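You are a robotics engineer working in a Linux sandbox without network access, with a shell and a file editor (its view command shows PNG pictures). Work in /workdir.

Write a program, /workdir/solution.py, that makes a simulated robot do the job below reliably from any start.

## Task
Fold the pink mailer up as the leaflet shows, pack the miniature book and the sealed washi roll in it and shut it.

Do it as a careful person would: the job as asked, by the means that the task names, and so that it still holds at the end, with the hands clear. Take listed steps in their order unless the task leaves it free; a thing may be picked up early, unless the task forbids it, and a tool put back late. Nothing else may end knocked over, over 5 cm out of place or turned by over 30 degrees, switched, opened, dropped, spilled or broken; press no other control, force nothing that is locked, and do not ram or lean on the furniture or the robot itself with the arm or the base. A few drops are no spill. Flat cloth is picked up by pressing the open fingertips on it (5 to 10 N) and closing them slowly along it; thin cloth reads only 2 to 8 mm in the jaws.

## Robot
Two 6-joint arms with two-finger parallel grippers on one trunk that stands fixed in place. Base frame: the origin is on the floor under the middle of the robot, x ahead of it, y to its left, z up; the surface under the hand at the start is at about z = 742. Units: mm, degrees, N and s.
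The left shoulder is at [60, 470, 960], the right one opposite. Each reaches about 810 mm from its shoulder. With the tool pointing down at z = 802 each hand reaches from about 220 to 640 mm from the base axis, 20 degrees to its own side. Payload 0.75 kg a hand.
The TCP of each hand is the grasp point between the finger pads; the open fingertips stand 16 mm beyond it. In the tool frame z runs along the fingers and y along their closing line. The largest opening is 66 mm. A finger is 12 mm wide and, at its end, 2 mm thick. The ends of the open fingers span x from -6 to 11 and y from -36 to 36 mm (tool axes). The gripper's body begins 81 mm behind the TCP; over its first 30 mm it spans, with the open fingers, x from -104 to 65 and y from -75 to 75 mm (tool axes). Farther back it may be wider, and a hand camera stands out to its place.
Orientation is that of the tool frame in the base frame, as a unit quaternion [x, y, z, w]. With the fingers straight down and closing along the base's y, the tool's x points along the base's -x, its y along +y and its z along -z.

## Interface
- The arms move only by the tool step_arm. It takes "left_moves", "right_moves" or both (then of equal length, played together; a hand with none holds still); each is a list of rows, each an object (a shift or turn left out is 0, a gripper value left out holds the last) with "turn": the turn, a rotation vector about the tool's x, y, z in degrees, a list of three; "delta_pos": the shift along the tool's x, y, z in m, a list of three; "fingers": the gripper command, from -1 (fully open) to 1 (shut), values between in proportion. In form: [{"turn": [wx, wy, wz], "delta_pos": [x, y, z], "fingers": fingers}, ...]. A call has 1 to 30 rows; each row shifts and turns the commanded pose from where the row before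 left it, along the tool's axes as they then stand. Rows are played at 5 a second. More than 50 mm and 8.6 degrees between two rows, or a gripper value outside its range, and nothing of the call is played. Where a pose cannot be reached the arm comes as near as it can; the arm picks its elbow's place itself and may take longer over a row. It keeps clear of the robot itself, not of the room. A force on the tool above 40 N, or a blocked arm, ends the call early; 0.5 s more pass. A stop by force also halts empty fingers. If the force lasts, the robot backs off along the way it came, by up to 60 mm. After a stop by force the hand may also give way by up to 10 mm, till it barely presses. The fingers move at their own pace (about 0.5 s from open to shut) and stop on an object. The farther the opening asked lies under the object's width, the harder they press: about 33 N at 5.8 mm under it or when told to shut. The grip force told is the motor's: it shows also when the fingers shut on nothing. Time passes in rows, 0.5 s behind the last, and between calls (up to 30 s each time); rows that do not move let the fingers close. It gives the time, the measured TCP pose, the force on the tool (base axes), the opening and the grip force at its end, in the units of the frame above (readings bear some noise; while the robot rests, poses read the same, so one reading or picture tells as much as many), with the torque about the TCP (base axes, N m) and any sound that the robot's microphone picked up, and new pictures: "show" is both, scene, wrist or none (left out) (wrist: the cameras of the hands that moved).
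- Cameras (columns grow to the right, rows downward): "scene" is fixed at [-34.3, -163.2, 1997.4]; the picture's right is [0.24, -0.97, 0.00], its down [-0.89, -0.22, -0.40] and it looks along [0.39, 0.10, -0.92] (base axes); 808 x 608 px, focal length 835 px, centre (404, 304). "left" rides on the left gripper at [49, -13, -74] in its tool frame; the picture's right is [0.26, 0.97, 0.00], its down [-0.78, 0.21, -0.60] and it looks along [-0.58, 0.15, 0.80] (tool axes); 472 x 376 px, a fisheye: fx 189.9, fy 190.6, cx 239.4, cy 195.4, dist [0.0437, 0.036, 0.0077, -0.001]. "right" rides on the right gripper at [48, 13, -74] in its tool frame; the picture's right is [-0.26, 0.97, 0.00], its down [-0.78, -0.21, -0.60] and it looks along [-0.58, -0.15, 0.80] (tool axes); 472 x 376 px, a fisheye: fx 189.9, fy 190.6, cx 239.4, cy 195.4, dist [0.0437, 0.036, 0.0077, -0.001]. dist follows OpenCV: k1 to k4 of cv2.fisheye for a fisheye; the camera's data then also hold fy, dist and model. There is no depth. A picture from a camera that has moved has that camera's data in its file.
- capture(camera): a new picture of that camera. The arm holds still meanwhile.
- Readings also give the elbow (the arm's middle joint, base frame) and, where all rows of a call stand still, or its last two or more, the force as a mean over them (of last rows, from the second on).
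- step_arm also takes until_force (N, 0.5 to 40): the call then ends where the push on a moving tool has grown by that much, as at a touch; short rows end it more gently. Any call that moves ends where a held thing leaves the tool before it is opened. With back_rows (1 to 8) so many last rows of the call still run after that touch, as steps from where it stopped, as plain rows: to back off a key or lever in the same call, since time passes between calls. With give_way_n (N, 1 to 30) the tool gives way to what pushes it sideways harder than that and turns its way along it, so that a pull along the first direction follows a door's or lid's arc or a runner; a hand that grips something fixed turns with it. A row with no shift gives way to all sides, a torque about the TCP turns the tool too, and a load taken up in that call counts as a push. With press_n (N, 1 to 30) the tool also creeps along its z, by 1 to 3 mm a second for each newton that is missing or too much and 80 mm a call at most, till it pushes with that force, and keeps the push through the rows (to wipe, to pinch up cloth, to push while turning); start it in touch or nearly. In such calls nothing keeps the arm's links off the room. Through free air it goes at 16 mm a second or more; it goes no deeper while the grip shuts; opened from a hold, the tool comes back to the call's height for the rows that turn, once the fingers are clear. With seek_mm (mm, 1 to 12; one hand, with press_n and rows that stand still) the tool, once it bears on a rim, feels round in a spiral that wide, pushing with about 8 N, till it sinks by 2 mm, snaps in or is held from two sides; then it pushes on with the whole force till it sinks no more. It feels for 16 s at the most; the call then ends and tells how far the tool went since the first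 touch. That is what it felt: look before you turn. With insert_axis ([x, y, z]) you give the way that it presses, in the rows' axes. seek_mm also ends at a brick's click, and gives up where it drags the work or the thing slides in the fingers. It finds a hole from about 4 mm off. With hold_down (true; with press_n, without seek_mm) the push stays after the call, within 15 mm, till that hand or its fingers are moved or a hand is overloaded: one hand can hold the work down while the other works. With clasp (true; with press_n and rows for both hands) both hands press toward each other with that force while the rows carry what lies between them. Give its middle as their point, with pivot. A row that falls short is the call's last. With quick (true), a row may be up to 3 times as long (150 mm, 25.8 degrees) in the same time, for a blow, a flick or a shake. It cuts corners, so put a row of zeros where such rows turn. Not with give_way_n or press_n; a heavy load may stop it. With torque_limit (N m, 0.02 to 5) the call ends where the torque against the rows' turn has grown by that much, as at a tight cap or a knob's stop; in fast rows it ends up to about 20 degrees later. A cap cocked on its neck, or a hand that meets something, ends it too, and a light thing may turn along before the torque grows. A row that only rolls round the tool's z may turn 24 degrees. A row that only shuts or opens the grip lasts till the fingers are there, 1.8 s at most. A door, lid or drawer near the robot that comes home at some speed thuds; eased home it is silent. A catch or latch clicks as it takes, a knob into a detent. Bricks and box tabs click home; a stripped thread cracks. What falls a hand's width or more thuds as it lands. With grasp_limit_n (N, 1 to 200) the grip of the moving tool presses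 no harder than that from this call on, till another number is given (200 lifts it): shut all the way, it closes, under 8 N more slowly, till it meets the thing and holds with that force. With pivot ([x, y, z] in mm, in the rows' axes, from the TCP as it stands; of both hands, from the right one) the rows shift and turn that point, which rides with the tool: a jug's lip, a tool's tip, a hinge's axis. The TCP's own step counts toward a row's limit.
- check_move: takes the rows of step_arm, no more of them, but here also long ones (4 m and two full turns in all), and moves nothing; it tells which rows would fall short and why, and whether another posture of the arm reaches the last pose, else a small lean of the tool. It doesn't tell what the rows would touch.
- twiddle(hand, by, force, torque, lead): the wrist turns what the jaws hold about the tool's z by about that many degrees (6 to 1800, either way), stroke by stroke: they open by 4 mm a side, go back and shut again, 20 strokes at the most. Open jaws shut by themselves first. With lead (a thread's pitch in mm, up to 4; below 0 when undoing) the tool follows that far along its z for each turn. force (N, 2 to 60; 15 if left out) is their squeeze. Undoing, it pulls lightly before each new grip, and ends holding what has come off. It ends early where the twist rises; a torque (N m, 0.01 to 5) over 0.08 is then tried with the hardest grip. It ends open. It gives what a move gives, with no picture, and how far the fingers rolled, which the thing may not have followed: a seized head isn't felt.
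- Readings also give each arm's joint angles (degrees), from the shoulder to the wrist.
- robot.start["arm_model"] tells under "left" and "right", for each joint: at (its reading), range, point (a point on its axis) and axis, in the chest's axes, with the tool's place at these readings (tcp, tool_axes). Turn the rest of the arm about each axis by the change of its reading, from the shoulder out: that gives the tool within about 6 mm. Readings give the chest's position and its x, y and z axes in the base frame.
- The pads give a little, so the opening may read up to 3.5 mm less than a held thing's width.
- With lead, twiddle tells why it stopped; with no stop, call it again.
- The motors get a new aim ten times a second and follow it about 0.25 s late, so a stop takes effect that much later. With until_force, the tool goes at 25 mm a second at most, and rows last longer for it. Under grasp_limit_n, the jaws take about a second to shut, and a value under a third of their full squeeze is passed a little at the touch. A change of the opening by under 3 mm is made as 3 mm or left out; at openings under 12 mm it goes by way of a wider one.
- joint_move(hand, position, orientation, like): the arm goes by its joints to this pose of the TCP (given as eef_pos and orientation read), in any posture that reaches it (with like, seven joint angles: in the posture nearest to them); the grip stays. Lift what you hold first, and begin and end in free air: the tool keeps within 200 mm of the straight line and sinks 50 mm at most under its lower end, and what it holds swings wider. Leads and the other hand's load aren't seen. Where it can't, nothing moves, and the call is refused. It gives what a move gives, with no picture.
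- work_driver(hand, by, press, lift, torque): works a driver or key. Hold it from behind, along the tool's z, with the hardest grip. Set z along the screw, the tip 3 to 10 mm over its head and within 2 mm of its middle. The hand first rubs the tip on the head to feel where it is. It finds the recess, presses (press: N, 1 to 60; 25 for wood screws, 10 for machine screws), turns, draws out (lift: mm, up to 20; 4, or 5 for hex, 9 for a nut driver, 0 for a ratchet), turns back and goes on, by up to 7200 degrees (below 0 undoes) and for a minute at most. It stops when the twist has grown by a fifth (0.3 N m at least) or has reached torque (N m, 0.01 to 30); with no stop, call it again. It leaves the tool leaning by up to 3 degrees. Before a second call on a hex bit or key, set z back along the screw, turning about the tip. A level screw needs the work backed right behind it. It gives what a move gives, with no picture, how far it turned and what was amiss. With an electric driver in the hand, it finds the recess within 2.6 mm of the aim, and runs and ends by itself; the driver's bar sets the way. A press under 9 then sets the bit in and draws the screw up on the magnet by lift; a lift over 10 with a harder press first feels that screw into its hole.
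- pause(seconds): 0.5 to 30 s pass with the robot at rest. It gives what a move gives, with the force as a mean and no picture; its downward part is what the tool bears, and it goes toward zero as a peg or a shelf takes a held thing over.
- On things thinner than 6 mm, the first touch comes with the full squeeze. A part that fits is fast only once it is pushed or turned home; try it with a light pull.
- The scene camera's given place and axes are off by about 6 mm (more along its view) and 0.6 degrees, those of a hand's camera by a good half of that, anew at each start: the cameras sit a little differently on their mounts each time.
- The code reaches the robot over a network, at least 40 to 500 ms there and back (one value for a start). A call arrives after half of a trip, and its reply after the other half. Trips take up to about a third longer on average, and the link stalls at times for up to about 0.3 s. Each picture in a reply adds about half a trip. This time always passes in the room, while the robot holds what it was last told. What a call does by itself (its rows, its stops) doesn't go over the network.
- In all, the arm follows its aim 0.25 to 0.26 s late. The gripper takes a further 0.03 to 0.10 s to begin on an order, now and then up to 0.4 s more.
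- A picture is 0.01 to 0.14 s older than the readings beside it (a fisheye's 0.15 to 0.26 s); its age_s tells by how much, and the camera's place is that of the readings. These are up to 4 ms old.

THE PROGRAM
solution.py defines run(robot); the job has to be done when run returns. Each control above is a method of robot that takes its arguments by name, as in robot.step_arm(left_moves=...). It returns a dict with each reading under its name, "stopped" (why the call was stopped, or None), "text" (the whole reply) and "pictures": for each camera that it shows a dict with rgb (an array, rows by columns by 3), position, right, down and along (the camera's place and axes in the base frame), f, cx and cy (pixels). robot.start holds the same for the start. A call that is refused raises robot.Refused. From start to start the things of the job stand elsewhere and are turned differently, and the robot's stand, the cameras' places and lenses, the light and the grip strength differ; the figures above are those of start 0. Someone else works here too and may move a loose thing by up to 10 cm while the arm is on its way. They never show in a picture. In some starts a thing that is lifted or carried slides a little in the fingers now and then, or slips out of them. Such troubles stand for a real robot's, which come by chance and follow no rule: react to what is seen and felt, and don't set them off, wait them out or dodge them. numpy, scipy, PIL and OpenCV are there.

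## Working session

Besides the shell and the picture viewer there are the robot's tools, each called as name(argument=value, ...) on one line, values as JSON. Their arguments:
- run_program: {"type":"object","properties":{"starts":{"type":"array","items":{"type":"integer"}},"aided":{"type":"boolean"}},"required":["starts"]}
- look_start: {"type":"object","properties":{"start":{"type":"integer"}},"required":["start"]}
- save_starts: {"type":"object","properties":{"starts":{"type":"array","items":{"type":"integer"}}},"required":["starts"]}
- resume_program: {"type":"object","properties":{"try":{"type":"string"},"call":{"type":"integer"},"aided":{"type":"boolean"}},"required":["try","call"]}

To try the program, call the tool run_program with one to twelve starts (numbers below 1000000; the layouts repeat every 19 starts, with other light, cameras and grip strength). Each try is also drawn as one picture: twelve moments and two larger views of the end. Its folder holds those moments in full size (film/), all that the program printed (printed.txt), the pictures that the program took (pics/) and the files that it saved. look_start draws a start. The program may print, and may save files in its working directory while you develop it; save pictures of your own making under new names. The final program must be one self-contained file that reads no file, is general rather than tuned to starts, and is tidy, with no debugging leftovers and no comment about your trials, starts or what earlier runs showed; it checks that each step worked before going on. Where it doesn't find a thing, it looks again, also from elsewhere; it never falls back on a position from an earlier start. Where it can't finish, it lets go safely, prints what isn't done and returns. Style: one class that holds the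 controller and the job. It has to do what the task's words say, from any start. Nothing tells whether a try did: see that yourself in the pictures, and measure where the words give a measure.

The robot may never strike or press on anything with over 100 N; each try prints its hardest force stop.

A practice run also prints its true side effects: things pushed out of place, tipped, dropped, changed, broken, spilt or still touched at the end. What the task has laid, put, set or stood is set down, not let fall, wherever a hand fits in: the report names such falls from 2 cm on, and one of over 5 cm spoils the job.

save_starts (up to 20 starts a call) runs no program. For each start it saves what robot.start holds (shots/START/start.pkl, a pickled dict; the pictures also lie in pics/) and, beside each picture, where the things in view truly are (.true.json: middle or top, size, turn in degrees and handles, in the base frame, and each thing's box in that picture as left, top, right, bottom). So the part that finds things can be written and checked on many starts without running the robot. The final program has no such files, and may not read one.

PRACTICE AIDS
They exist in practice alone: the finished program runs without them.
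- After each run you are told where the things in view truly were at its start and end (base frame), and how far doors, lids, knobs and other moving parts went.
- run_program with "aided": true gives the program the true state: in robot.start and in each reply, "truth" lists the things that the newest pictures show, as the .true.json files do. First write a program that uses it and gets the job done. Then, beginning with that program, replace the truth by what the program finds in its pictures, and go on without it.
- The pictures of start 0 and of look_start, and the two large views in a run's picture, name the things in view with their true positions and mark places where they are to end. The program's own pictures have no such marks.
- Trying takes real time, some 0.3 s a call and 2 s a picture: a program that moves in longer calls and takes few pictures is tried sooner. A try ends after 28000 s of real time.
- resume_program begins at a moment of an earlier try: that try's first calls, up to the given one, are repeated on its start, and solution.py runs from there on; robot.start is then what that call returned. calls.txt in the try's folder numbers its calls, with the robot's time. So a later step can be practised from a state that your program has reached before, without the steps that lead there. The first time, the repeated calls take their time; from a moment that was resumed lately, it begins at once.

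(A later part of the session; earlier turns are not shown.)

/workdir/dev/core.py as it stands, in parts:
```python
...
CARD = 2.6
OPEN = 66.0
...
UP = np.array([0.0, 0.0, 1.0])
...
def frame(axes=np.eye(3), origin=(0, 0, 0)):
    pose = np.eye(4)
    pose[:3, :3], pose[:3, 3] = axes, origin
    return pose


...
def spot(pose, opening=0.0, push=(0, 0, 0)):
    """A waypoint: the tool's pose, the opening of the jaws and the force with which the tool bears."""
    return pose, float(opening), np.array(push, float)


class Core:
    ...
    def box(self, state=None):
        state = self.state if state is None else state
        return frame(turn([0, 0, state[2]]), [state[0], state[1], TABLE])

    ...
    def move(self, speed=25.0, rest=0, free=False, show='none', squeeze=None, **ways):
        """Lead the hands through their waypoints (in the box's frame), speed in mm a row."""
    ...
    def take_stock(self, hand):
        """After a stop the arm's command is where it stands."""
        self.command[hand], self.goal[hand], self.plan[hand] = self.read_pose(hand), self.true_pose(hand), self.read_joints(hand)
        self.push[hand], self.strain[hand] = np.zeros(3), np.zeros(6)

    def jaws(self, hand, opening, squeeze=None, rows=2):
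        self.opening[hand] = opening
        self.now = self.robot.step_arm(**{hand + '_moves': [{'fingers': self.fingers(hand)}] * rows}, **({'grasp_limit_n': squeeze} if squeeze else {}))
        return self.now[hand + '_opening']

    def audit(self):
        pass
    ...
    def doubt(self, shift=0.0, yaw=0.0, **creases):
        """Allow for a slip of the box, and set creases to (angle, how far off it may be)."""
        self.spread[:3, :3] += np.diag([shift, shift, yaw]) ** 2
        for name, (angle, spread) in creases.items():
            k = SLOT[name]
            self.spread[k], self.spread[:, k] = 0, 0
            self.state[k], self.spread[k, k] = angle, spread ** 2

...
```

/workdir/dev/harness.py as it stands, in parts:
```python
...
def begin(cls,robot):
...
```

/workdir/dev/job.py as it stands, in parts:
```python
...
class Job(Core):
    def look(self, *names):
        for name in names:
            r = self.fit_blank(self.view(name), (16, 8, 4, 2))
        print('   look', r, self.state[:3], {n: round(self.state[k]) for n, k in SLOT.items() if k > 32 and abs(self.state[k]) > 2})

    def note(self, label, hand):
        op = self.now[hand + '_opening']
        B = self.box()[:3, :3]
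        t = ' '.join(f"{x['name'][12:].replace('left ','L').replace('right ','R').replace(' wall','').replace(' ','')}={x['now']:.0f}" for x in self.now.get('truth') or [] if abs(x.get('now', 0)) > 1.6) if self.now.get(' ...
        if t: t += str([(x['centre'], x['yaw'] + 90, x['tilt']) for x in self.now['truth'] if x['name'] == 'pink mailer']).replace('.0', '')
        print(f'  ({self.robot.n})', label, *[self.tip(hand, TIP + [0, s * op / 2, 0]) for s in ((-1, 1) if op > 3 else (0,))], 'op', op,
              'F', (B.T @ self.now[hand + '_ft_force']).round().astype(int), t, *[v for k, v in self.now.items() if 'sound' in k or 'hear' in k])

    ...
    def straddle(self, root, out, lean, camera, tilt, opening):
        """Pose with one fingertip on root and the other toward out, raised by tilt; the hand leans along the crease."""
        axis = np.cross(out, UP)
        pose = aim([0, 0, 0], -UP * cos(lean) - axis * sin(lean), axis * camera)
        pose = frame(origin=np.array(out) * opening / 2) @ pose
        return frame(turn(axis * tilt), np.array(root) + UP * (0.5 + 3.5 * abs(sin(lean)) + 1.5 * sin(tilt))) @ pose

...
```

View /workdir/tmp/a.png

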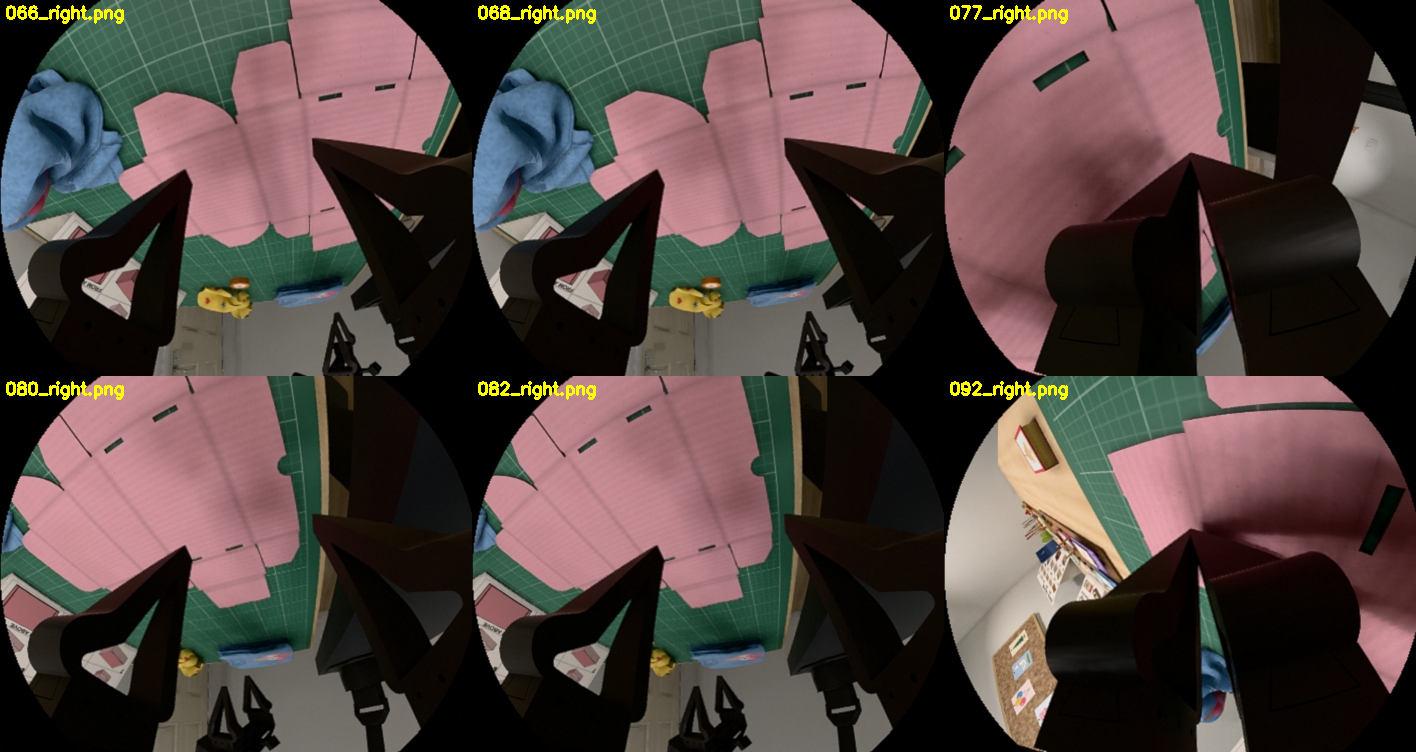

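```bash
cd /workdir && python3 - <<'EOF'
s=open('/workdir/dev/core.py').read()
s=s.replace('''        return self.now[hand + '_opening']

    def audit''','''        if self.now['stopped']:
            self.take_stock(hand)
            raise RuntimeError(self.now['stopped'])
        return self.now[hand + '_opening']

    def audit''')
open('/workdir/dev/core.py','w').write(s)
EOF
cat > solution.py <<'EOF'
import sys; sys.path.insert(0,'/workdir/dev')
from job import *
from harness import *
def test(self, hand, edge, out, length, lean, camera, force, squeeze, entry=None):
        out = np.array(out, float)
        chord = min(length + 8, OPEN)
        root = np.array([*edge, CARD]) - out * (chord + 2)
        entry = out * 7 if entry is None else np.array(entry)
        pose = lambda tilt, opening, shift=(0, 0, 0): frame(origin=shift) @ self.straddle(root, out, lean, camera, tilt, opening)
        self.move(**{hand: [spot(pose(-4.5, chord, entry + UP * z), chord) for z in (70, 25)]})
        self.move(speed=5, free=True, rest=1, **{hand: spot(pose(-4.5, chord, entry + UP * 8), chord)})
        self.move(speed=2, rest=1, **{hand: [spot(pose(-4.5, chord, shift + UP*3), chord) for shift in (entry, out * (entry @ out), out * 0)]})
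        self.note('met',hand)
        ax=self.box()[:3,:3]@np.cross(out,UP)
        for t in np.arange(-4.5,0,.5):
            self.move(speed=2, rest=1, **{hand: spot(pose(t, chord,UP*(1+(max(0,-t-2.3))*1.1)), chord, -UP * force)})
            T=ax@self.now[hand+'_torque'];F=self.now[hand+'_ft_force'][2]
            self.note(f't{t} T{T:.2f}', hand)
            if T<-.012*F: break
        self.jaws(hand, 0, squeeze, 10)
        self.note('shut', hand)
        held = self.now[hand + '_opening']
        for t in (2,6,12,20,30,40):
            self.move(speed=4, rest=0, show='wrist', **{hand: spot(pose(t, held - t / 30,UP), 0, -UP * force)})
            self.note(f'{t} g{self.now[hand+"_grip_force"]}', hand)
            if self.now[hand+'_opening']<45: break
        self.opening[hand] = min(held + 2, OPEN)
        self.move(speed=2, rest=3, **{hand: spot(pose(t, OPEN,UP), OPEN, -UP * force)})
        self.move(show='wrist', rest=1, **{hand: [spot(pose(t, OPEN, UP * 4), OPEN), spot(pose(t, OPEN) @ frame(origin=[0, 0, -35]), OPEN), spot(pose(0, OPEN, UP * 80), OPEN)]})
        self.note('off', hand)
def run(robot):
    j,at=begin(Job,robot)
    test(j,'right',[-112.5,-35],-U,58.5,0,-1,18,7)
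    j.doubt(4,2,front=(8,8));j.look('left','right')
    test(j,'right',[110.7,-92],U,56.7,0,1,18,7,entry=[5,-12,0])
EOF
```

```text
(no output)
```

resume_program(try="runs/028_start10", call=41, aided=true)

```text
start 10: the program ran to its end; ended at 152 s after 33 calls; force stops 0; side effects: none; picture: runs/029_start10/film.png
truly, at the start (base frame, mm): pink mailer middle [316.0, 61.0, 743.0], turned -92.0 degrees; miniature book middle [476.0, -193.0, 751.0], turned 166.0 degrees; pink mailer inside top [320.0, 61.0, 745.0], turned -92.0 degrees; sealed washi roll middle [553.0, 236.0, 750.0], turned -68.0 degrees; pink mailer left inner wall middle [322.0, 244.0, 743.0], turned to 0.0 degrees (shut 90.0, open 0.0); pink mailer left wall top middle [321.0, 212.0, 743.0], turned to 0.0 degrees (shut 90.0, open 0.0); pink mailer left back ear middle [402.0, 167.0, 743.0], turned to 0.0 degrees (shut 90.0, open 0.0); pink mailer left outer wall middle [320.0, 179.0, 743.0], turned to -0.0 degrees (shut 90.0, open 0.0); folded blue t-shirt middle [369.0, 420.0, 773.0], turned -89.0 degrees; pink mailer left lid wing middle [485.0, 154.0, 743.0], turned to 0.0 degrees (shut 90.0, open 0.0); pink mailer left front ear middle [238.0, 172.0, 743.0], turned to -0.0 degrees (shut 90.0, open 0.0); folded blue t-shirt middle [379.0, 424.0, 752.0], turned -91.0 degrees; pink mailer right wall top middle [311.0, -90.0, 743.0], turned to 0.0 degrees (shut 90.0, open 0.0); pink mailer right inner wall middle [310.0, -122.0, 743.0], turned to 0.0 degrees (shut 90.0, open 0.0); pink mailer right outer wall middle [312.0, -57.0, 743.0], turned to -0.0 degrees (shut 90.0, open 0.0); pink mailer right back ear middle [395.0, -50.0, 743.0], turned to 0.0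 degrees (shut 90.0, open 0.0)
truly, at the end (base frame, mm): pink mailer middle [371.0, -84.0, 743.0], turned -91.0 degrees; miniature book middle [274.0, -433.0, 749.0], turned -180.0 degrees; pink mailer inside top [375.0, -84.0, 745.0], turned -91.0 degrees; sealed washi roll middle [553.0, 236.0, 750.0], turned -68.0 degrees; pink mailer right back ear middle [452.0, -194.0, 744.0], turned to 1.0 degrees (shut 90.0, open 0.0); pink mailer right lid wing middle [536.0, -185.0, 746.0], turned to 0.7 degrees (shut 90.0, open 0.0); pink mailer right outer wall middle [370.0, -202.0, 744.0], turned to 0.0 degrees (shut 90.0, open 0.0); pink mailer back wall middle [455.0, -85.0, 744.0], turned to 0.5 degrees (shut 90.0, open 0.0); pink mailer right wall top middle [370.0, -235.0, 744.0], turned to 0.0 degrees (shut 90.0, open 0.0); pink mailer lid middle [537.0, -86.0, 745.0], turned to 1.0 degrees (shut 90.0, open 0.0); pink mailer left inner wall middle [373.0, 99.0, 744.0], turned to 0.0 degrees (shut 90.0, open 0.0); pink mailer right inner wall middle [369.0, -268.0, 744.0], turned to 0.0 degrees (shut 90.0, open 0.0); pink mailer left wall top middle [373.0, 66.0, 744.0], turned to 0.0 degrees (shut 90.0, open 0.0); pink mailer right front ear middle [288.0, -192.0, 745.0], turned to 0.0 degrees (shut 90.0, open 0.0); pink mailer left outer wall middle [373.0, 34.0, 743.0], turned to -0.0 degrees (shut 90.0, open 0.0); pink mailer tuck flap middle [615.0, -87.0, 748.0], turned to 0.0 degrees (shut 90.0, open 0.0)
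truly, parts that move: pink mailer left inner wall turns from 90 (shut) to 0 (open) degrees: 0 at the start, 0 to 0 on the way, 0 at the end; pink mailer left wall top turns from 90 (shut) to 0 (open) degrees: 0 at the start, 0 to 0 on the way, 0 at the end; pink mailer left back ear turns from 90 (shut) to 0 (open) degrees: 0 at the start, 0 to 0.1 on the way, 0.1 at the end; pink mailer left outer wall turns from 90 (shut) to 0 (open) degrees: -0 at the start, -0 to 0.2 on the way, -0 at the end; pink mailer left lid wing turns from 90 (shut) to 0 (open) degrees: 0 at the start, 0 to 0 on the way, 0 at the end; pink mailer left front ear turns from 90 (shut) to 0 (open) degrees: -0 at the start, -0 to -0 on the way, 0 at the end; pink mailer right wall top turns from 90 (shut) to 0 (open) degrees: 0 at the start, 0 to 0 on the way, 0 at the end; pink mailer right inner wall turns from 90 (shut) to 0 (open) degrees: 0 at the start, 0 to 0 on the way, 0 at the end
RESUME work 0.4
  (44) met [-44.7 -33.5   5.7] [-110.4  -34.1    0.5] op 65.9 F [-4 -4  3] 
  (45) t-4.5 T0.81 [-45.4 -33.8   5.1] [-110.5  -33.9    0.2] op 65.3 F [ 2  3 24] 
  (46) t-4.0 T0.70 [-44.9 -33.8   4.2] [-110.4  -33.8    0. ] op 65.7 F [-2 -4 23] 
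  (47) t-3.5 T0.80 [-44.8 -33.9   4.1] [-110.3  -33.8   -0.1] op 65.7 F [-1 -2 24] 
  (48) t-3.0 T0.67 [-45.  -34.    3.3] [-110.5  -34.     0.1] op 65.5 F [-1 -1 20] 
  (49) t-2.5 T-0.76 [-44.8 -34.1   3.3] [-110.6  -34.2    0.3] op 65.9 F [-4 -5 22] 
  (50) shut [-44.8 -34.    3.2] [-109.9  -34.1    0.3] op 65.1 F [-4 -4 24] 
  (51) 2 g6.6 [-44.9 -33.7   3.4] [-109.9  -33.7    5.4] op 65.1 F [-3 -5 23] front=5[([372, -86, 743], 1, 0)]
  (52) 6 g5.5 [-45.  -33.6   3.4] [-109.6  -33.7    9.8] op 64.9 F [-3 -2 21] front=9[([372, -86, 743], 1, 0)]
  (53) 12 g4.8 [-44.8 -33.4   3.5] [-108.1  -33.5   16.7] op 64.7 F [-4 -4 21] front=16[([372, -86, 743], 1, 0)]
  (54) 20 g0.1 [-48.5 -34.7   3.9] [-91.  -34.8  19. ] op 45.1 F [ 2  1 13] front=2[([370, -87, 743], 1, 0)]
  (55) 30 g0.0 [-61.7 -41.4   4.7] [-78.9 -41.2  14.5] op 19.9 F [-2 -3  7] front=2[([359, -93, 744], 1, 0)]
  (57) off [-43.3 -34.   82.4] [-109.2  -34.    82.4] op 65.9 F [ 3  6 -2] front=3[([371, -86, 744], 1, 0)]
   look (161, 0.45) [368.1 -90.4   0.4] {'front': 7}
  (62) met [112.  -91.5   1.5] [ 46.3 -91.    6.2] op 65.9 F [ 7  3 -1] 
  (63) t-4.5 T0.62 [112.1 -91.8   0.5] [ 46.3 -91.6   5. ] op 65.9 F [ 2  2 20] 
  (64) t-4.0 T0.24 [111.9 -91.8   0.8] [ 46.1 -92.4   4.5] op 65.9 F [10  6  8] 
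  (65) t-3.5 T0.26 [111.7 -91.7   0.8] [ 45.9 -92.4   4.2] op 65.9 F [8 7 9] 
  (66) t-3.0 T0.06 [111.7 -91.7   0.8] [ 45.9 -92.7   3.4] op 65.9 F [ 9  5 10] 
  (67) t-2.5 T-0.23 [110.9 -92.6   0.8] [ 45.2 -93.1   3.3] op 65.7 F [ 9  6 11] 
  (68) shut [108.3 -93.9   1.2] [ 45.  -93.3   3.4] op 63.4 F [ 6  4 12] 
  (69) 2 g6.4 [108.  -93.9   5.5] [ 44.8 -93.4   3.7] op 63.2 F [ 6  4 12] back=4 front=3[([372, -85, 744], 0, 0)]
  (70) 6 g6.2 [107.7 -94.   10.2] [ 44.9 -93.3   3.9] op 63.2 F [ 7  4 11] back=9 front=3[([372, -85, 744], 0, 0)]
  (71) 12 g0.3 [ 91.1 -94.   12.9] [ 45.4 -94.    3.8] op 46.6 F [-2  0 15] front=3[([373, -85, 744], 0, 0)]
  (72) 20 g0.1 [ 64.9 -96.7   6.9] op 0.6 F [0 0 2] front=3[([380, -85, 744], 1, 0)]
  (74) off [109.7 -91.   84.6] [ 43.8 -90.7  84.5] op 65.9 F [-6 -5  2]
```

```bash
cd /workdir; ls; ls dev tmp runs | head -120
```

```text
dev
dry.py
marks
pics
runs
shots
solution.py
start0
tmp
dev:
__pycache__
cam.py
core.py
design.py
fit.py
harness.py
job.py
kin.py
plot.py

runs:
002_start0
003_start6
004_start9
005_start10
006_start10
007_start10
008_start10
009_start10
010_start10
011_start10
012_start10
013_start10
014_start10
015_start10
016_start10
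017_start10
018_start10
019_start10
020_start10
021_start10
022_start10
023_start10
024_start10
025_start10
026_start10
027_start10
028_start10
029_start10

tmp:
a.png
all1.png
all2.png
an1.py
an10.py
an11.py
an12.py
an2.py
an3.py
an4.py
an5.py
an6.py
an7.py
an8.py
an9.py
avg.npy
avg.png
blank.png
cal6.pkl
d1.py
d2.py
d3.py
exp_front.py
geo.py
lay.py
leaf.png
mont.py
occ_open.npy
occ_shut.npy
rect.py
res3.pkl
views9.pkl
```

```bash
cd /workdir; cat dev/core.py
```

```text
import numpy as np, cv2
from scipy.spatial.transform import Rotation

HANDS = ('left', 'right')
SIDE = {'left': 1, 'right': -1}
JOINTS = [0, 1, 3, 4, 5, 6]
TABLE = 742.0
CARD = 2.6
OPEN = 66.0
TIP = np.array([2.5, 0.0, 16.0])
UP = np.array([0.0, 0.0, 1.0])
STIFFNESS = np.array([1.25, 4.7, 4.3, 1.1, 2.1, 1.0])


def sin(degrees):
    return np.sin(np.radians(degrees))


def cos(degrees):
    return np.cos(np.radians(degrees))


def unit(v):
    v = np.asarray(v, float)
    return v / np.linalg.norm(v)


def turn(vector):
    """Rotation matrix of a rotation vector in degrees."""
    return cv2.Rodrigues(np.radians(np.asarray(vector, float)))[0]


def angles_of(matrix):
    """Rotation vector of a rotation matrix, in degrees."""
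    return Rotation.from_matrix(matrix).as_rotvec(degrees=True)


def frame(axes=np.eye(3), origin=(0, 0, 0)):
    pose = np.eye(4)
    pose[:3, :3], pose[:3, 3] = axes, origin
    return pose


def inverse(pose):
    return frame(pose[:3, :3].T, -pose[:3, :3].T @ pose[:3, 3])


def carry(pose, points):
    return np.asarray(points, float) @ pose[:3, :3].T + pose[:3, 3]


def nudge(pose, by):
    """The pose shifted by by[:3] and turned about its own origin by by[3:]."""
    return frame(turn(by[3:6]) @ pose[:3, :3], pose[:3, 3] + by[:3])


def gap(pose, origin):
    """The six numbers that nudge origin onto pose."""
    return np.r_[pose[:3, 3] - origin[:3, 3], angles_of(pose[:3, :3] @ origin[:3, :3].T)]


def aim(point, along, camera_side, at=TIP):
    """Tool pose with the tool's point `at` on `point` and the fingers pointing `along`."""
    z = unit(along)
    x = unit(np.asarray(camera_side, float) - z * np.dot(camera_side, z))
    axes = np.array([x, np.cross(z, x), z]).T
    return frame(axes, np.asarray(point, float) - axes @ at)


def finger(point, back, face, opening, camera_side):
    """Waypoint with one fingertip on `point`, its flat side toward `face`, and the hand lying toward `back`."""
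    across = np.cross(face, back)
    across = across * np.sign(np.dot(across, camera_side))
    pose = aim(point, -np.asarray(back, float), across)
    pose[:3, 3] += pose[:3, 1] * np.sign(pose[:3, 1] @ face) * opening / 2
    return spot(pose, opening)


def sample(image, pixels):
    flat = pixels.reshape(-1, 1, 2).astype(np.float32)
    parts = [cv2.remap(image, flat[i:i + 30000], None, cv2.INTER_LINEAR) for i in range(0, len(flat), 30000)]
    return np.concatenate(parts).reshape(pixels.shape[:-1] + image.shape[2:]) if parts else np.zeros(pixels.shape[:-1] + image.shape[2:])


def lens(picture, points):
    """Pixels of points given in the camera's own axes."""
    focal = np.array([picture['f'], picture.get('fy', picture['f'])])
    centre = np.array([picture['cx'], picture['cy']]) - 0.5
    if picture.get('model') != 'fisheye':
        return points[..., :2] / np.maximum(points[..., 2:], 1) * focal + centre
    radius = np.hypot(points[..., 0], points[..., 1]) + 1e-9
    angle = np.arctan2(radius, points[..., 2])
    bent = angle * np.polyval(np.r_[np.array(picture['dist'])[::-1], 1], np.minimum(angle ** 2, 2.5))
    return points[..., :2] * (bent / radius)[..., None] * focal + centre


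def mirrored(half):
    return half + [(u, -v) for u, v in half[::-1]]


# name: (parent, a point of the crease, the way from the crease to the free edge, outline), all on the flat blank
PANELS = {
    'base': (None, None, None, mirrored([(-54, 88), (54, 88)])),
    'front': ('base', (-54, 0), (-1, 0), mirrored([(-102.5, 1), (-104, 5.5), (-107.5, 8.8), (-112.5, 10), (-112.5, 85), (-54, 85)])),
    'back': ('base', (54, 0), (1, 0), mirrored([(54, 85), (113, 85)])),
    'lid': ('back', (113, 0), (1, 0), mirrored([(113, 77), (217.6, 77)])),
    'tuck': ('lid', (217.6, 0), (1, 0), mirrored([(217.6, 73), (251, 73), (261, 70.5), (269, 63), (271.5, 53)]))}
for _hand, _s in SIDE.items():
    _ear = [(56, 85), (56, 132), (59, 135), (96, 135), (110, 110), (111, 85)]
    for _name, _parent, _outline in (
            ('front ear', 'front', [(-u, v) for u, v in _ear]), ('back ear', 'back', _ear),
            ('wing', 'lid', [(114, 77), (117, 88), (124, 100), (134, 111), (161, 127), (195, 127), (212, 77)]),
            ('outer', 'base', [(-53, 88), (-53, 147.2), (53, 147.2), (53, 88)]),
            ('top', _hand + ' outer', [(-50, 147.2), (-50, 154.1), (50, 154.1), (50, 147.2)]),
            ('inner', _hand + ' top', [(-50, 154.1), (-47, 211), (47, 211), (50, 154.1)])):
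        PANELS[_hand + ' ' + _name] = (_parent, (0, _s * _outline[0][1]), (0, _s), [(u, _s * v) for u, v in _outline])
SLOT = {'scene': 3, 'left': 9, 'right': 21, **{name: 32 + k for k, name in enumerate(PANELS) if k}}


def along_edges(polygon, step=5.0, trim=2.0):
    """Points along an outline and the outward normals there."""
    polygon = np.array(polygon, float)
    following = np.roll(polygon, -1, 0)
    sense = np.sign((polygon[:, 0] * following[:, 1] - polygon[:, 1] * following[:, 0]).sum())
    points, normals = [], []
    for a, b in zip(polygon, following):
        length = np.linalg.norm(b - a)
        if length > 2 * trim + 1:
            count = max(1, int((length - 2 * trim) / step))
            for t in trim + (np.arange(count) + 0.5) * (length - 2 * trim) / count:
                points.append(np.r_[a + (b - a) * t / length, CARD / 2])
                normals.append(np.cross(np.r_[(b - a) / length, 0], UP) * sense)
    return np.array(points), np.array(normals)


def spin(point, vector):
    """The motion that turns about a point by a rotation vector in degrees."""
    return frame(origin=point) @ frame(turn(vector)) @ frame(origin=-np.asarray(point, float))


def shifted(waypoint, by):
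    return (frame(origin=by) @ waypoint[0], *waypoint[1:])


def drawn_back(waypoint, by):
    return (waypoint[0] @ frame(origin=[0, 0, -by]), *waypoint[1:])


def bearing(waypoint, force):
    return spot(*waypoint[:2], -UP * force)


def leaning(point, azimuth, elevation, roll, opening=0.0):
    """Waypoint with the fingertips on `point` and the hand lying toward a direction; at roll 0 its camera is on top."""
    back = np.array([cos(elevation) * cos(azimuth), cos(elevation) * sin(azimuth), sin(elevation)])
    return spot(aim(point, -back, turn(back * roll) @ [-cos(azimuth) * back[2], -sin(azimuth) * back[2], cos(elevation)]), opening)


def spot(pose, opening=0.0, push=(0, 0, 0)):
    """A waypoint: the tool's pose, the opening of the jaws and the force with which the tool bears."""
    return pose, float(opening), np.array(push, float)


class Core:
    def __init__(self, robot):
        self.robot = robot
        self.now = robot.start
        self.chain = {}
        chest = np.round(robot.start['chest position'])
        for hand in HANDS:
            model = robot.start['arm_model'][hand]
            self.chain[hand] = dict(
                zero=np.array(model['at'])[JOINTS], limits=np.array(model['range'])[JOINTS],
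                points=np.array(model['point'])[JOINTS] + chest,
                axes=np.array([unit(a) for a in np.array(model['axis'])[JOINTS]]),
                tool=frame(Rotation.from_matrix(np.array(model['tool_axes']).T).as_matrix(), np.array(model['tcp']) + chest))
        self.state = np.zeros(49)
        self.spread = np.diag(np.r_[40, 40, 5, [6] * 3, [0.6] * 3, ([0.6, 0.4, 0.6, 2, 2, 2] + [2.5] * 3 + [0.35] * 3) * 2, [0.2] * 16] ** 2)
        self.command, self.goal, self.plan, self.drift = {}, {}, {}, {}
        self.lag = {h: np.r_[np.zeros(6), 0.9, 0.3, 0.2, 0.65, 0.37, 0.2, 0.15, 0.2] for h in HANDS}
        self.lag_spread = {h: np.diag(np.r_[[0.1] * 6, 0.5, 0.3, 0.07, 0.15, 0.1, 0.07, 0.07, 0.07] ** 2) for h in HANDS}
        self.opening = {h: OPEN for h in HANDS}
        self.push, self.strain = {h: np.zeros(3) for h in HANDS}, {h: np.zeros(6) for h in HANDS}

    # ---- kinematics
    def forward(self, hand, joints):
        """Tool pose, its Jacobian (mm and degrees per degree) and the joints' places."""
        chain = self.chain[hand]
        pose, axes, points = np.eye(4), [], []
        for axis, point, angle in zip(chain['axes'], chain['points'], joints - chain['zero']):
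            axes.append(pose[:3, :3] @ axis)
            points.append(carry(pose, point))
            spin = turn(axis * angle)
            pose = pose @ frame(spin, point - spin @ point)
        pose = pose @ chain['tool']
        axes, points = np.array(axes), np.array(points)
        return pose, np.vstack([np.radians(np.cross(axes, pose[:3, 3] - points)).T, axes.T]), points

    def solve(self, hand, target, joints):
        """Joint angles near the given ones that bring the tool to the target, and what is missing."""
        weight = np.array([1, 1, 1, 3, 3, 3.0])
        limits = self.chain[hand]['limits']
        for _ in range(50):
            pose, jacobian, _ = self.forward(hand, joints)
            miss = gap(target, pose) * weight
            if np.abs(miss).max() < 0.02:
                break
            jacobian = jacobian * weight[:, None]
            step = np.linalg.solve(jacobian.T @ jacobian + 0.01 * np.eye(6), jacobian.T @ miss)
            joints = np.clip(joints + step / max(1, np.abs(step).max() / 20), limits[:, 0], limits[:, 1])
        return joints, np.abs(miss).max()

    def offsets(self, hand, state=None):
        return (self.state if state is None else state)[SLOT[hand]:SLOT[hand] + 6]

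    def read_joints(self, hand, reply=None):
        return np.array((reply or self.now)[hand + '_joint angles'])[JOINTS]

    def read_pose(self, hand, reply=None):
        reply = reply or self.now
        return frame(Rotation.from_quat(reply[hand + '_orientation']).as_matrix(), reply[hand + '_eef_pos'])

    def true_pose(self, hand, state=None, reply=None):
        joints = self.read_joints(hand, reply)
        fix = self.forward(hand, joints + self.offsets(hand, state))[0] @ inverse(self.forward(hand, joints)[0])
        return fix @ self.read_pose(hand, reply)

    def box(self, state=None):
        state = self.state if state is None else state
        return frame(turn([0, 0, state[2]]), [state[0], state[1], TABLE])

    def tip(self, hand, at=TIP):
        return carry(inverse(self.box()) @ self.true_pose(hand), at)

    # ---- motion
    def lag_terms(self, hand, joints, drift):
        pose, jacobian, points = self.forward(hand, joints)
        load = [np.linalg.norm((points[4] + points[2] - 2 * points[1])[:2]) / 720, np.linalg.norm((points[4] - points[2])[:2]) / 320]
        terms = np.hstack([np.eye(6), np.eye(6)[:, 1:3] * load, -np.diag(drift)])
        return pose, jacobian, terms

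    def anchor(self, hand, target):
        """Go by the joints to a pose in free air; this also fixes the commanded pose."""
        like = [SIDE[hand] * 0 + 30, 10, 0, 95, 0, 75, 30]
        before = self.read_joints(hand)
        self.now = self.robot.joint_move(hand=hand, position=target[:3, 3].tolist(), like=like,
                                         orientation=Rotation.from_matrix(target[:3, :3]).as_quat().tolist())
        self.command[hand] = target
        self.plan[hand] = self.read_joints(hand)
        self.drift[hand] = np.clip((self.plan[hand] - before) / 2, -1, 1)
        self.goal[hand] = self.true_pose(hand)

    def row(self, hand, goal, opening, push):
        """One row of step_arm: the goal, plus what the soft joints lose to the push, to sag and to friction."""
        joints, miss = self.solve(hand, goal, self.plan[hand] + self.offsets(hand))
        if miss > 2:
            raise RuntimeError(f'OUT OF REACH {hand} {goal[:3, 3].round()} {miss:.1f} {joints.round()}')
        joints = joints - self.offsets(hand)
        jacobian = self.forward(hand, joints)[1]
        strain = np.degrees(jacobian[:3]).T @ push / 1000 / STIFFNESS
        self.drift[hand] = np.clip(self.drift[hand] + (joints + strain - self.plan[hand] - self.strain[hand]) / 0.1, -1, 1)
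        self.plan[hand], self.goal[hand], self.strain[hand] = joints, goal, strain
        self.push[hand], self.opening[hand] = push, opening
        pose, jacobian, terms = self.lag_terms(hand, joints, self.drift[hand])
        command = nudge(pose, jacobian @ (strain - terms @ self.lag[hand]))
        step = inverse(self.command[hand]) @ command
        self.command[hand] = command
        self.audit()
        return {'delta_pos': (step[:3, 3] / 1000).tolist(), 'turn': angles_of(step[:3, :3]).tolist(), 'fingers': self.fingers(hand)}

    def fingers(self, hand):
        return float(np.clip(1 - 2 * self.opening[hand] / OPEN, -1, 1))

    def move(self, speed=25.0, rest=0, free=False, show='none', squeeze=None, **ways):
        """Lead the hands through their waypoints (in the box's frame), speed in mm a row."""
        box = self.box()
        ways = {h: way if isinstance(way, list) else [way] for h, way in ways.items()}
        rows = {h: [] for h in ways}
        for leg in range(max(map(len, ways.values()))):
            legs, count = {}, 1
            for hand, way in ways.items():
                pose, opening, push = way[min(leg, len(way) - 1)]
                tip = self.goal[hand] @ frame(origin=TIP)
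                span = gap(box @ pose @ frame(origin=TIP), tip)
                push = box[:3, :3] @ push - self.push[hand]
                legs[hand] = tip, span, self.opening[hand], opening - self.opening[hand], self.push[hand], push
                count = max(count, np.linalg.norm(span[:3]) / speed, np.linalg.norm(span[3:]) / min(6.0, 1.5 + speed / 4), np.linalg.norm(push) / 5)
            count = int(np.ceil(count - 1e-6))
            for share in np.arange(1, count + 1) / count:
                for hand, (tip, span, opening, wider, push, harder) in legs.items():
                    rows[hand].append(self.row(hand, nudge(tip, span * share) @ frame(origin=-TIP), opening + wider * share, push + harder * share))
        for hand in ways:
            rows[hand] += [{'fingers': self.fingers(hand)}] * rest
        total = len(next(iter(rows.values())))
        for first in range(0, total, 30):
            last = first + 30 >= total
            self.now = self.robot.step_arm(show=show if last else 'none', **({'grasp_limit_n': squeeze} if squeeze else {}),
                                           **{h + '_moves': r[first:first + 30] for h, r in rows.items()})
            trouble = self.now['stopped'] or [v for k, v in self.now.items() if 'out of reach' in k]
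            if trouble:
                print('STOPPED', trouble)
                for hand in ways:
                    self.take_stock(hand)
                raise RuntimeError(trouble)
        if free:
            for hand in ways:
                self.learn_lag(hand)

    def take_stock(self, hand):
        """After a stop the arm's command is where it stands."""
        self.command[hand], self.goal[hand], self.plan[hand] = self.read_pose(hand), self.true_pose(hand), self.read_joints(hand)
        self.push[hand], self.strain[hand] = np.zeros(3), np.zeros(6)

    def jaws(self, hand, opening, squeeze=None, rows=2):
        self.opening[hand] = opening
        self.now = self.robot.step_arm(**{hand + '_moves': [{'fingers': self.fingers(hand)}] * rows}, **({'grasp_limit_n': squeeze} if squeeze else {}))
        if self.now['stopped']:
            self.take_stock(hand)
            raise RuntimeError(self.now['stopped'])
        return self.now[hand + '_opening']

    def audit(self):
        pass

    def press(self, hand, waypoint, force):
        """Come down to a waypoint in touch with the card, and bear on it with about that force."""
        self.move(**{hand: shifted(waypoint, UP * 20)})
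        self.move(speed=5, free=True, rest=1, **{hand: shifted(waypoint, UP * 7)})
        self.move(speed=3, rest=1, **{hand: [waypoint, bearing(waypoint, force)]})

    def here(self, hand):
        return spot(inverse(self.box()) @ self.goal[hand], self.opening[hand])

    def rise(self, hand, height):
        """Stop bearing and lift the hand."""
        self.move(speed=6, **{hand: [self.here(hand), shifted(self.here(hand), UP * 6)]})
        self.move(**{hand: shifted(self.here(hand), UP * height)})

    def learn_lag(self, hand):
        _, jacobian, terms = self.lag_terms(hand, self.plan[hand], self.drift[hand])
        sees = jacobian @ terms
        miss = gap(self.read_pose(hand), self.command[hand]) - sees @ self.lag[hand]
        spread = self.lag_spread[hand] + np.diag(np.r_[[0.03] * 6, np.zeros(8)] ** 2)
        noise = jacobian @ jacobian.T * 0.15 ** 2 + np.diag([0.3] * 3 + [0.1] * 3) ** 2
        gain = spread @ sees.T @ np.linalg.inv(sees @ spread @ sees.T + noise)
        self.lag[hand] = self.lag[hand] + gain @ miss
        self.lag_spread[hand] = spread - gain @ sees @ spread

    # ---- vision
    def view(self, name, reply=None):
        picture = dict((reply or self.robot.capture(camera=name))['pictures'][name])
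        rgb = picture['rgb'].astype(np.float32)
        light = rgb.mean(2)
        red = cv2.GaussianBlur((rgb[..., 0] - rgb[..., 1]) / (3 * light + 30), (0, 0), 1.5)
        light = cv2.GaussianBlur(light, (0, 0), 1.0)
        axes = Rotation.from_matrix(np.array([picture[k] for k in ('right', 'down', 'along')]).T).as_matrix()
        picture.update(name=name, reply=self.now, given=frame(axes, picture['position']), contrast=rgb[..., 0] - rgb[..., 1],
                       pink=((red > 0.05) & (light > 70)).astype(np.float32),
                       mat=((red < -0.06) & (light > 25)).astype(np.float32))
        return picture

    def camera(self, view, state=None):
        state = self.state if state is None else state
        name, slot = view['name'], SLOT[view['name']]
        if name == 'scene':
            return nudge(view['given'], state[slot:slot + 6])
        mount = nudge(inverse(self.read_pose(name, view['reply'])) @ view['given'], state[slot + 6:slot + 12])
        return self.true_pose(name, state, view['reply']) @ mount

    def project(self, view, points, state=None):
        return lens(view, carry(inverse(self.camera(view, state)), points))

    def panels(self, state=None):
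        """The motion that takes each panel from the flat blank to where it is, in the box's frame."""
        state = self.state if state is None else state
        poses = {}
        for name, (parent, crease, out, _) in PANELS.items():
            poses[name] = poses[parent] @ spin([*crease, CARD / 2], np.array([out[1], -out[0], 0]) * state[SLOT[name]]) if parent else np.eye(4)
        return poses

    def panel(self, name, angle):
        state = self.state.copy()
        state[SLOT[name]] = angle
        return self.panels(state)[name]

    def find_blank(self, view):
        cell = 4.0
        xs, ys = np.arange(-50, 900, cell), np.arange(-650, 650, cell)
        pixels = self.project(view, np.stack(np.broadcast_arrays(xs[:, None], ys[None], TABLE), -1))
        chart = sample(view['pink'], pixels) - sample(view['mat'], pixels)
        best = (-1e9,)
        for yaw in range(-60, 61, 2):
            shape = np.zeros((161, 161), np.uint8)
            for *_, outline in PANELS.values():
                corners = np.array(outline) @ turn([0, 0, yaw])[:2, :2].T / cell + 80
                cv2.fillPoly(shape, [np.round(corners[:, ::-1] * 16).astype(np.int32)], 1, shift=4)
            mask = 2.0 * shape - cv2.dilate(shape, np.ones((9, 9), np.uint8))
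            score = cv2.matchTemplate(chart, mask.astype(np.float32), cv2.TM_CCORR) / np.abs(mask).sum()
            i, j = np.unravel_index(score.argmax(), score.shape)
            best = max(best, (score[i, j], xs[i + 80], ys[j + 80], yaw))
        return best

    def fit_blank(self, view, windows):
        edges = [along_edges(panel[3]) for panel in PANELS.values()]
        owner = np.concatenate([[k] * len(e[0]) for k, e in enumerate(edges)])
        middle, outward = (np.vstack(part) for part in zip(*edges))

        def place(points, which, state):
            poses = np.array(list(self.panels(state).values()))[which]
            return self.project(view, carry(self.box(state), np.einsum('nij,nj->ni', poses[:, :3, :3], points) + poses[:, :3, 3]), state)

        prior, state, known = self.state, self.state.copy(), np.linalg.inv(self.spread)
        for window in windows:
            pixels = place(middle, owner, state)
            tangent = place(middle + np.cross(UP, outward) * 0.5, owner, state) - pixels
            normal = tangent[:, ::-1] * [1, -1] / (np.linalg.norm(tangent, axis=1, keepdims=True) + 1e-9)
            normal *= np.sign(((place(middle + outward * 0.5, owner, state) - pixels) * normal).sum(1))[:, None]
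            points = middle + UP * CARD / 2 * np.sign(((place(middle + UP, owner, state) - pixels) * normal).sum(1))[:, None]
            cover = np.zeros(view['pink'].shape, np.float32)
            for k in range(len(edges)):
                cv2.fillPoly(cover, [np.round(pixels[owner == k] * 16).astype(np.int32)], 1, shift=4)
            pixels = place(points, owner, state)
            clear = sample(cover, pixels[:, None] + normal[:, None] * np.array([[2], [4], [6]])).max(1) < 0.5
            steps = np.arange(-window - 3, window + 3.1, 0.5)
            line = pixels[:, None] + normal[:, None] * steps[:, None]
            contrast, pink, mat = (sample(view[k], line) for k in ('contrast', 'pink', 'mat'))
            steps = steps[6:-6]
            strength = (contrast[:, 4:-8] - contrast[:, 8:-4]) * (pink[:, :-12] > 0.5) * (mat[:, 12:] > 0.5) * (1 - 0.3 * np.abs(steps) / window)
            index = np.clip(strength.argmax(1), 1, len(steps) - 2)
            a, b, c = (strength[np.arange(len(index)), index + k] for k in (-1, 0, 1))
            shift = steps[index] + 0.5 * np.clip((a - c) / (2 * (a - 2 * b + c) - 1e-9), -0.5, 0.5)
            seen = (b > 15) & clear
            found = (pixels + normal * shift[:, None])[seen]
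            miss = lambda s: ((place(points[seen], owner[seen], s) - found) * normal[seen]).sum(1)
            error = miss(state)
            slope = np.array([(miss(state + d) - error) / 0.01 for d in np.eye(len(state)) * 0.01]).T
            step = np.zeros(len(state))
            for _ in range(3):
                weight = 1 / (1 + ((error + slope @ step) / (window / 4)) ** 2) / 1.5 ** 2
                info = known + slope.T @ (slope * weight[:, None])
                step = -np.linalg.solve(info, slope.T @ (weight * error) + known @ (state - prior))
            state = state + step
        self.state, self.spread = state, np.linalg.inv(info)
        return int(seen.sum()), round(float(np.median(np.abs(error + slope @ step))), 2)

    def doubt(self, shift=0.0, yaw=0.0, **creases):
        """Allow for a slip of the box, and set creases to (angle, how far off it may be)."""
        self.spread[:3, :3] += np.diag([shift, shift, yaw]) ** 2
        for name, (angle, spread) in creases.items():
            k = SLOT[name]
            self.spread[k], self.spread[:, k] = 0, 0
            self.state[k], self.spread[k, k] = angle, spread ** 2

    def calibrate(self):
        for hand in HANDS:
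            self.anchor(hand, aim([330, 420 * SIDE[hand], 960], -UP, [-1, 0, 0]))
        scene = self.view('scene')
        score, *self.state[:3] = self.find_blank(scene)
        print('blank', round(float(score), 2), self.state[:3], self.fit_blank(scene, (6, 3, 2)))
        stations = [((60, 150, 170), (0.1, -0.3), (0, -1)), ((130, 130, 100), (0, 0), (0.3, -1)), ((60, 130, 90), (0.1, -0.7), (0.1, -1)),
                    ((-30, 120, 90), (0.6, -0.2), (-1, 0.3)), ((20, 140, 100), (-0.2, -0.1), (-1, -0.7)), ((90, 120, 130), (0.3, -0.4), (-1, -0.2))]
        report = []
        for k, (place, lean, side) in enumerate(stations):
            ways = {}
            for hand in HANDS:
                m = np.array([1, SIDE[hand], 1])
                back = self.box()[:3, :3].T
                ways[hand] = spot(aim(m * place, back @ (m * [*lean, -1]), back @ (m * [*side, 0])), OPEN)
            self.move(rest=2, free=True, show='wrist', **ways)
            for hand in HANDS:
                miss = gap(self.true_pose(hand), self.goal[hand])[:3].round(1)
                report.append(self.fit_blank(self.view(hand, self.now), (24, 12, 6, 3, 2) if k < 2 else (8, 4, 2)))
        print(report)
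```

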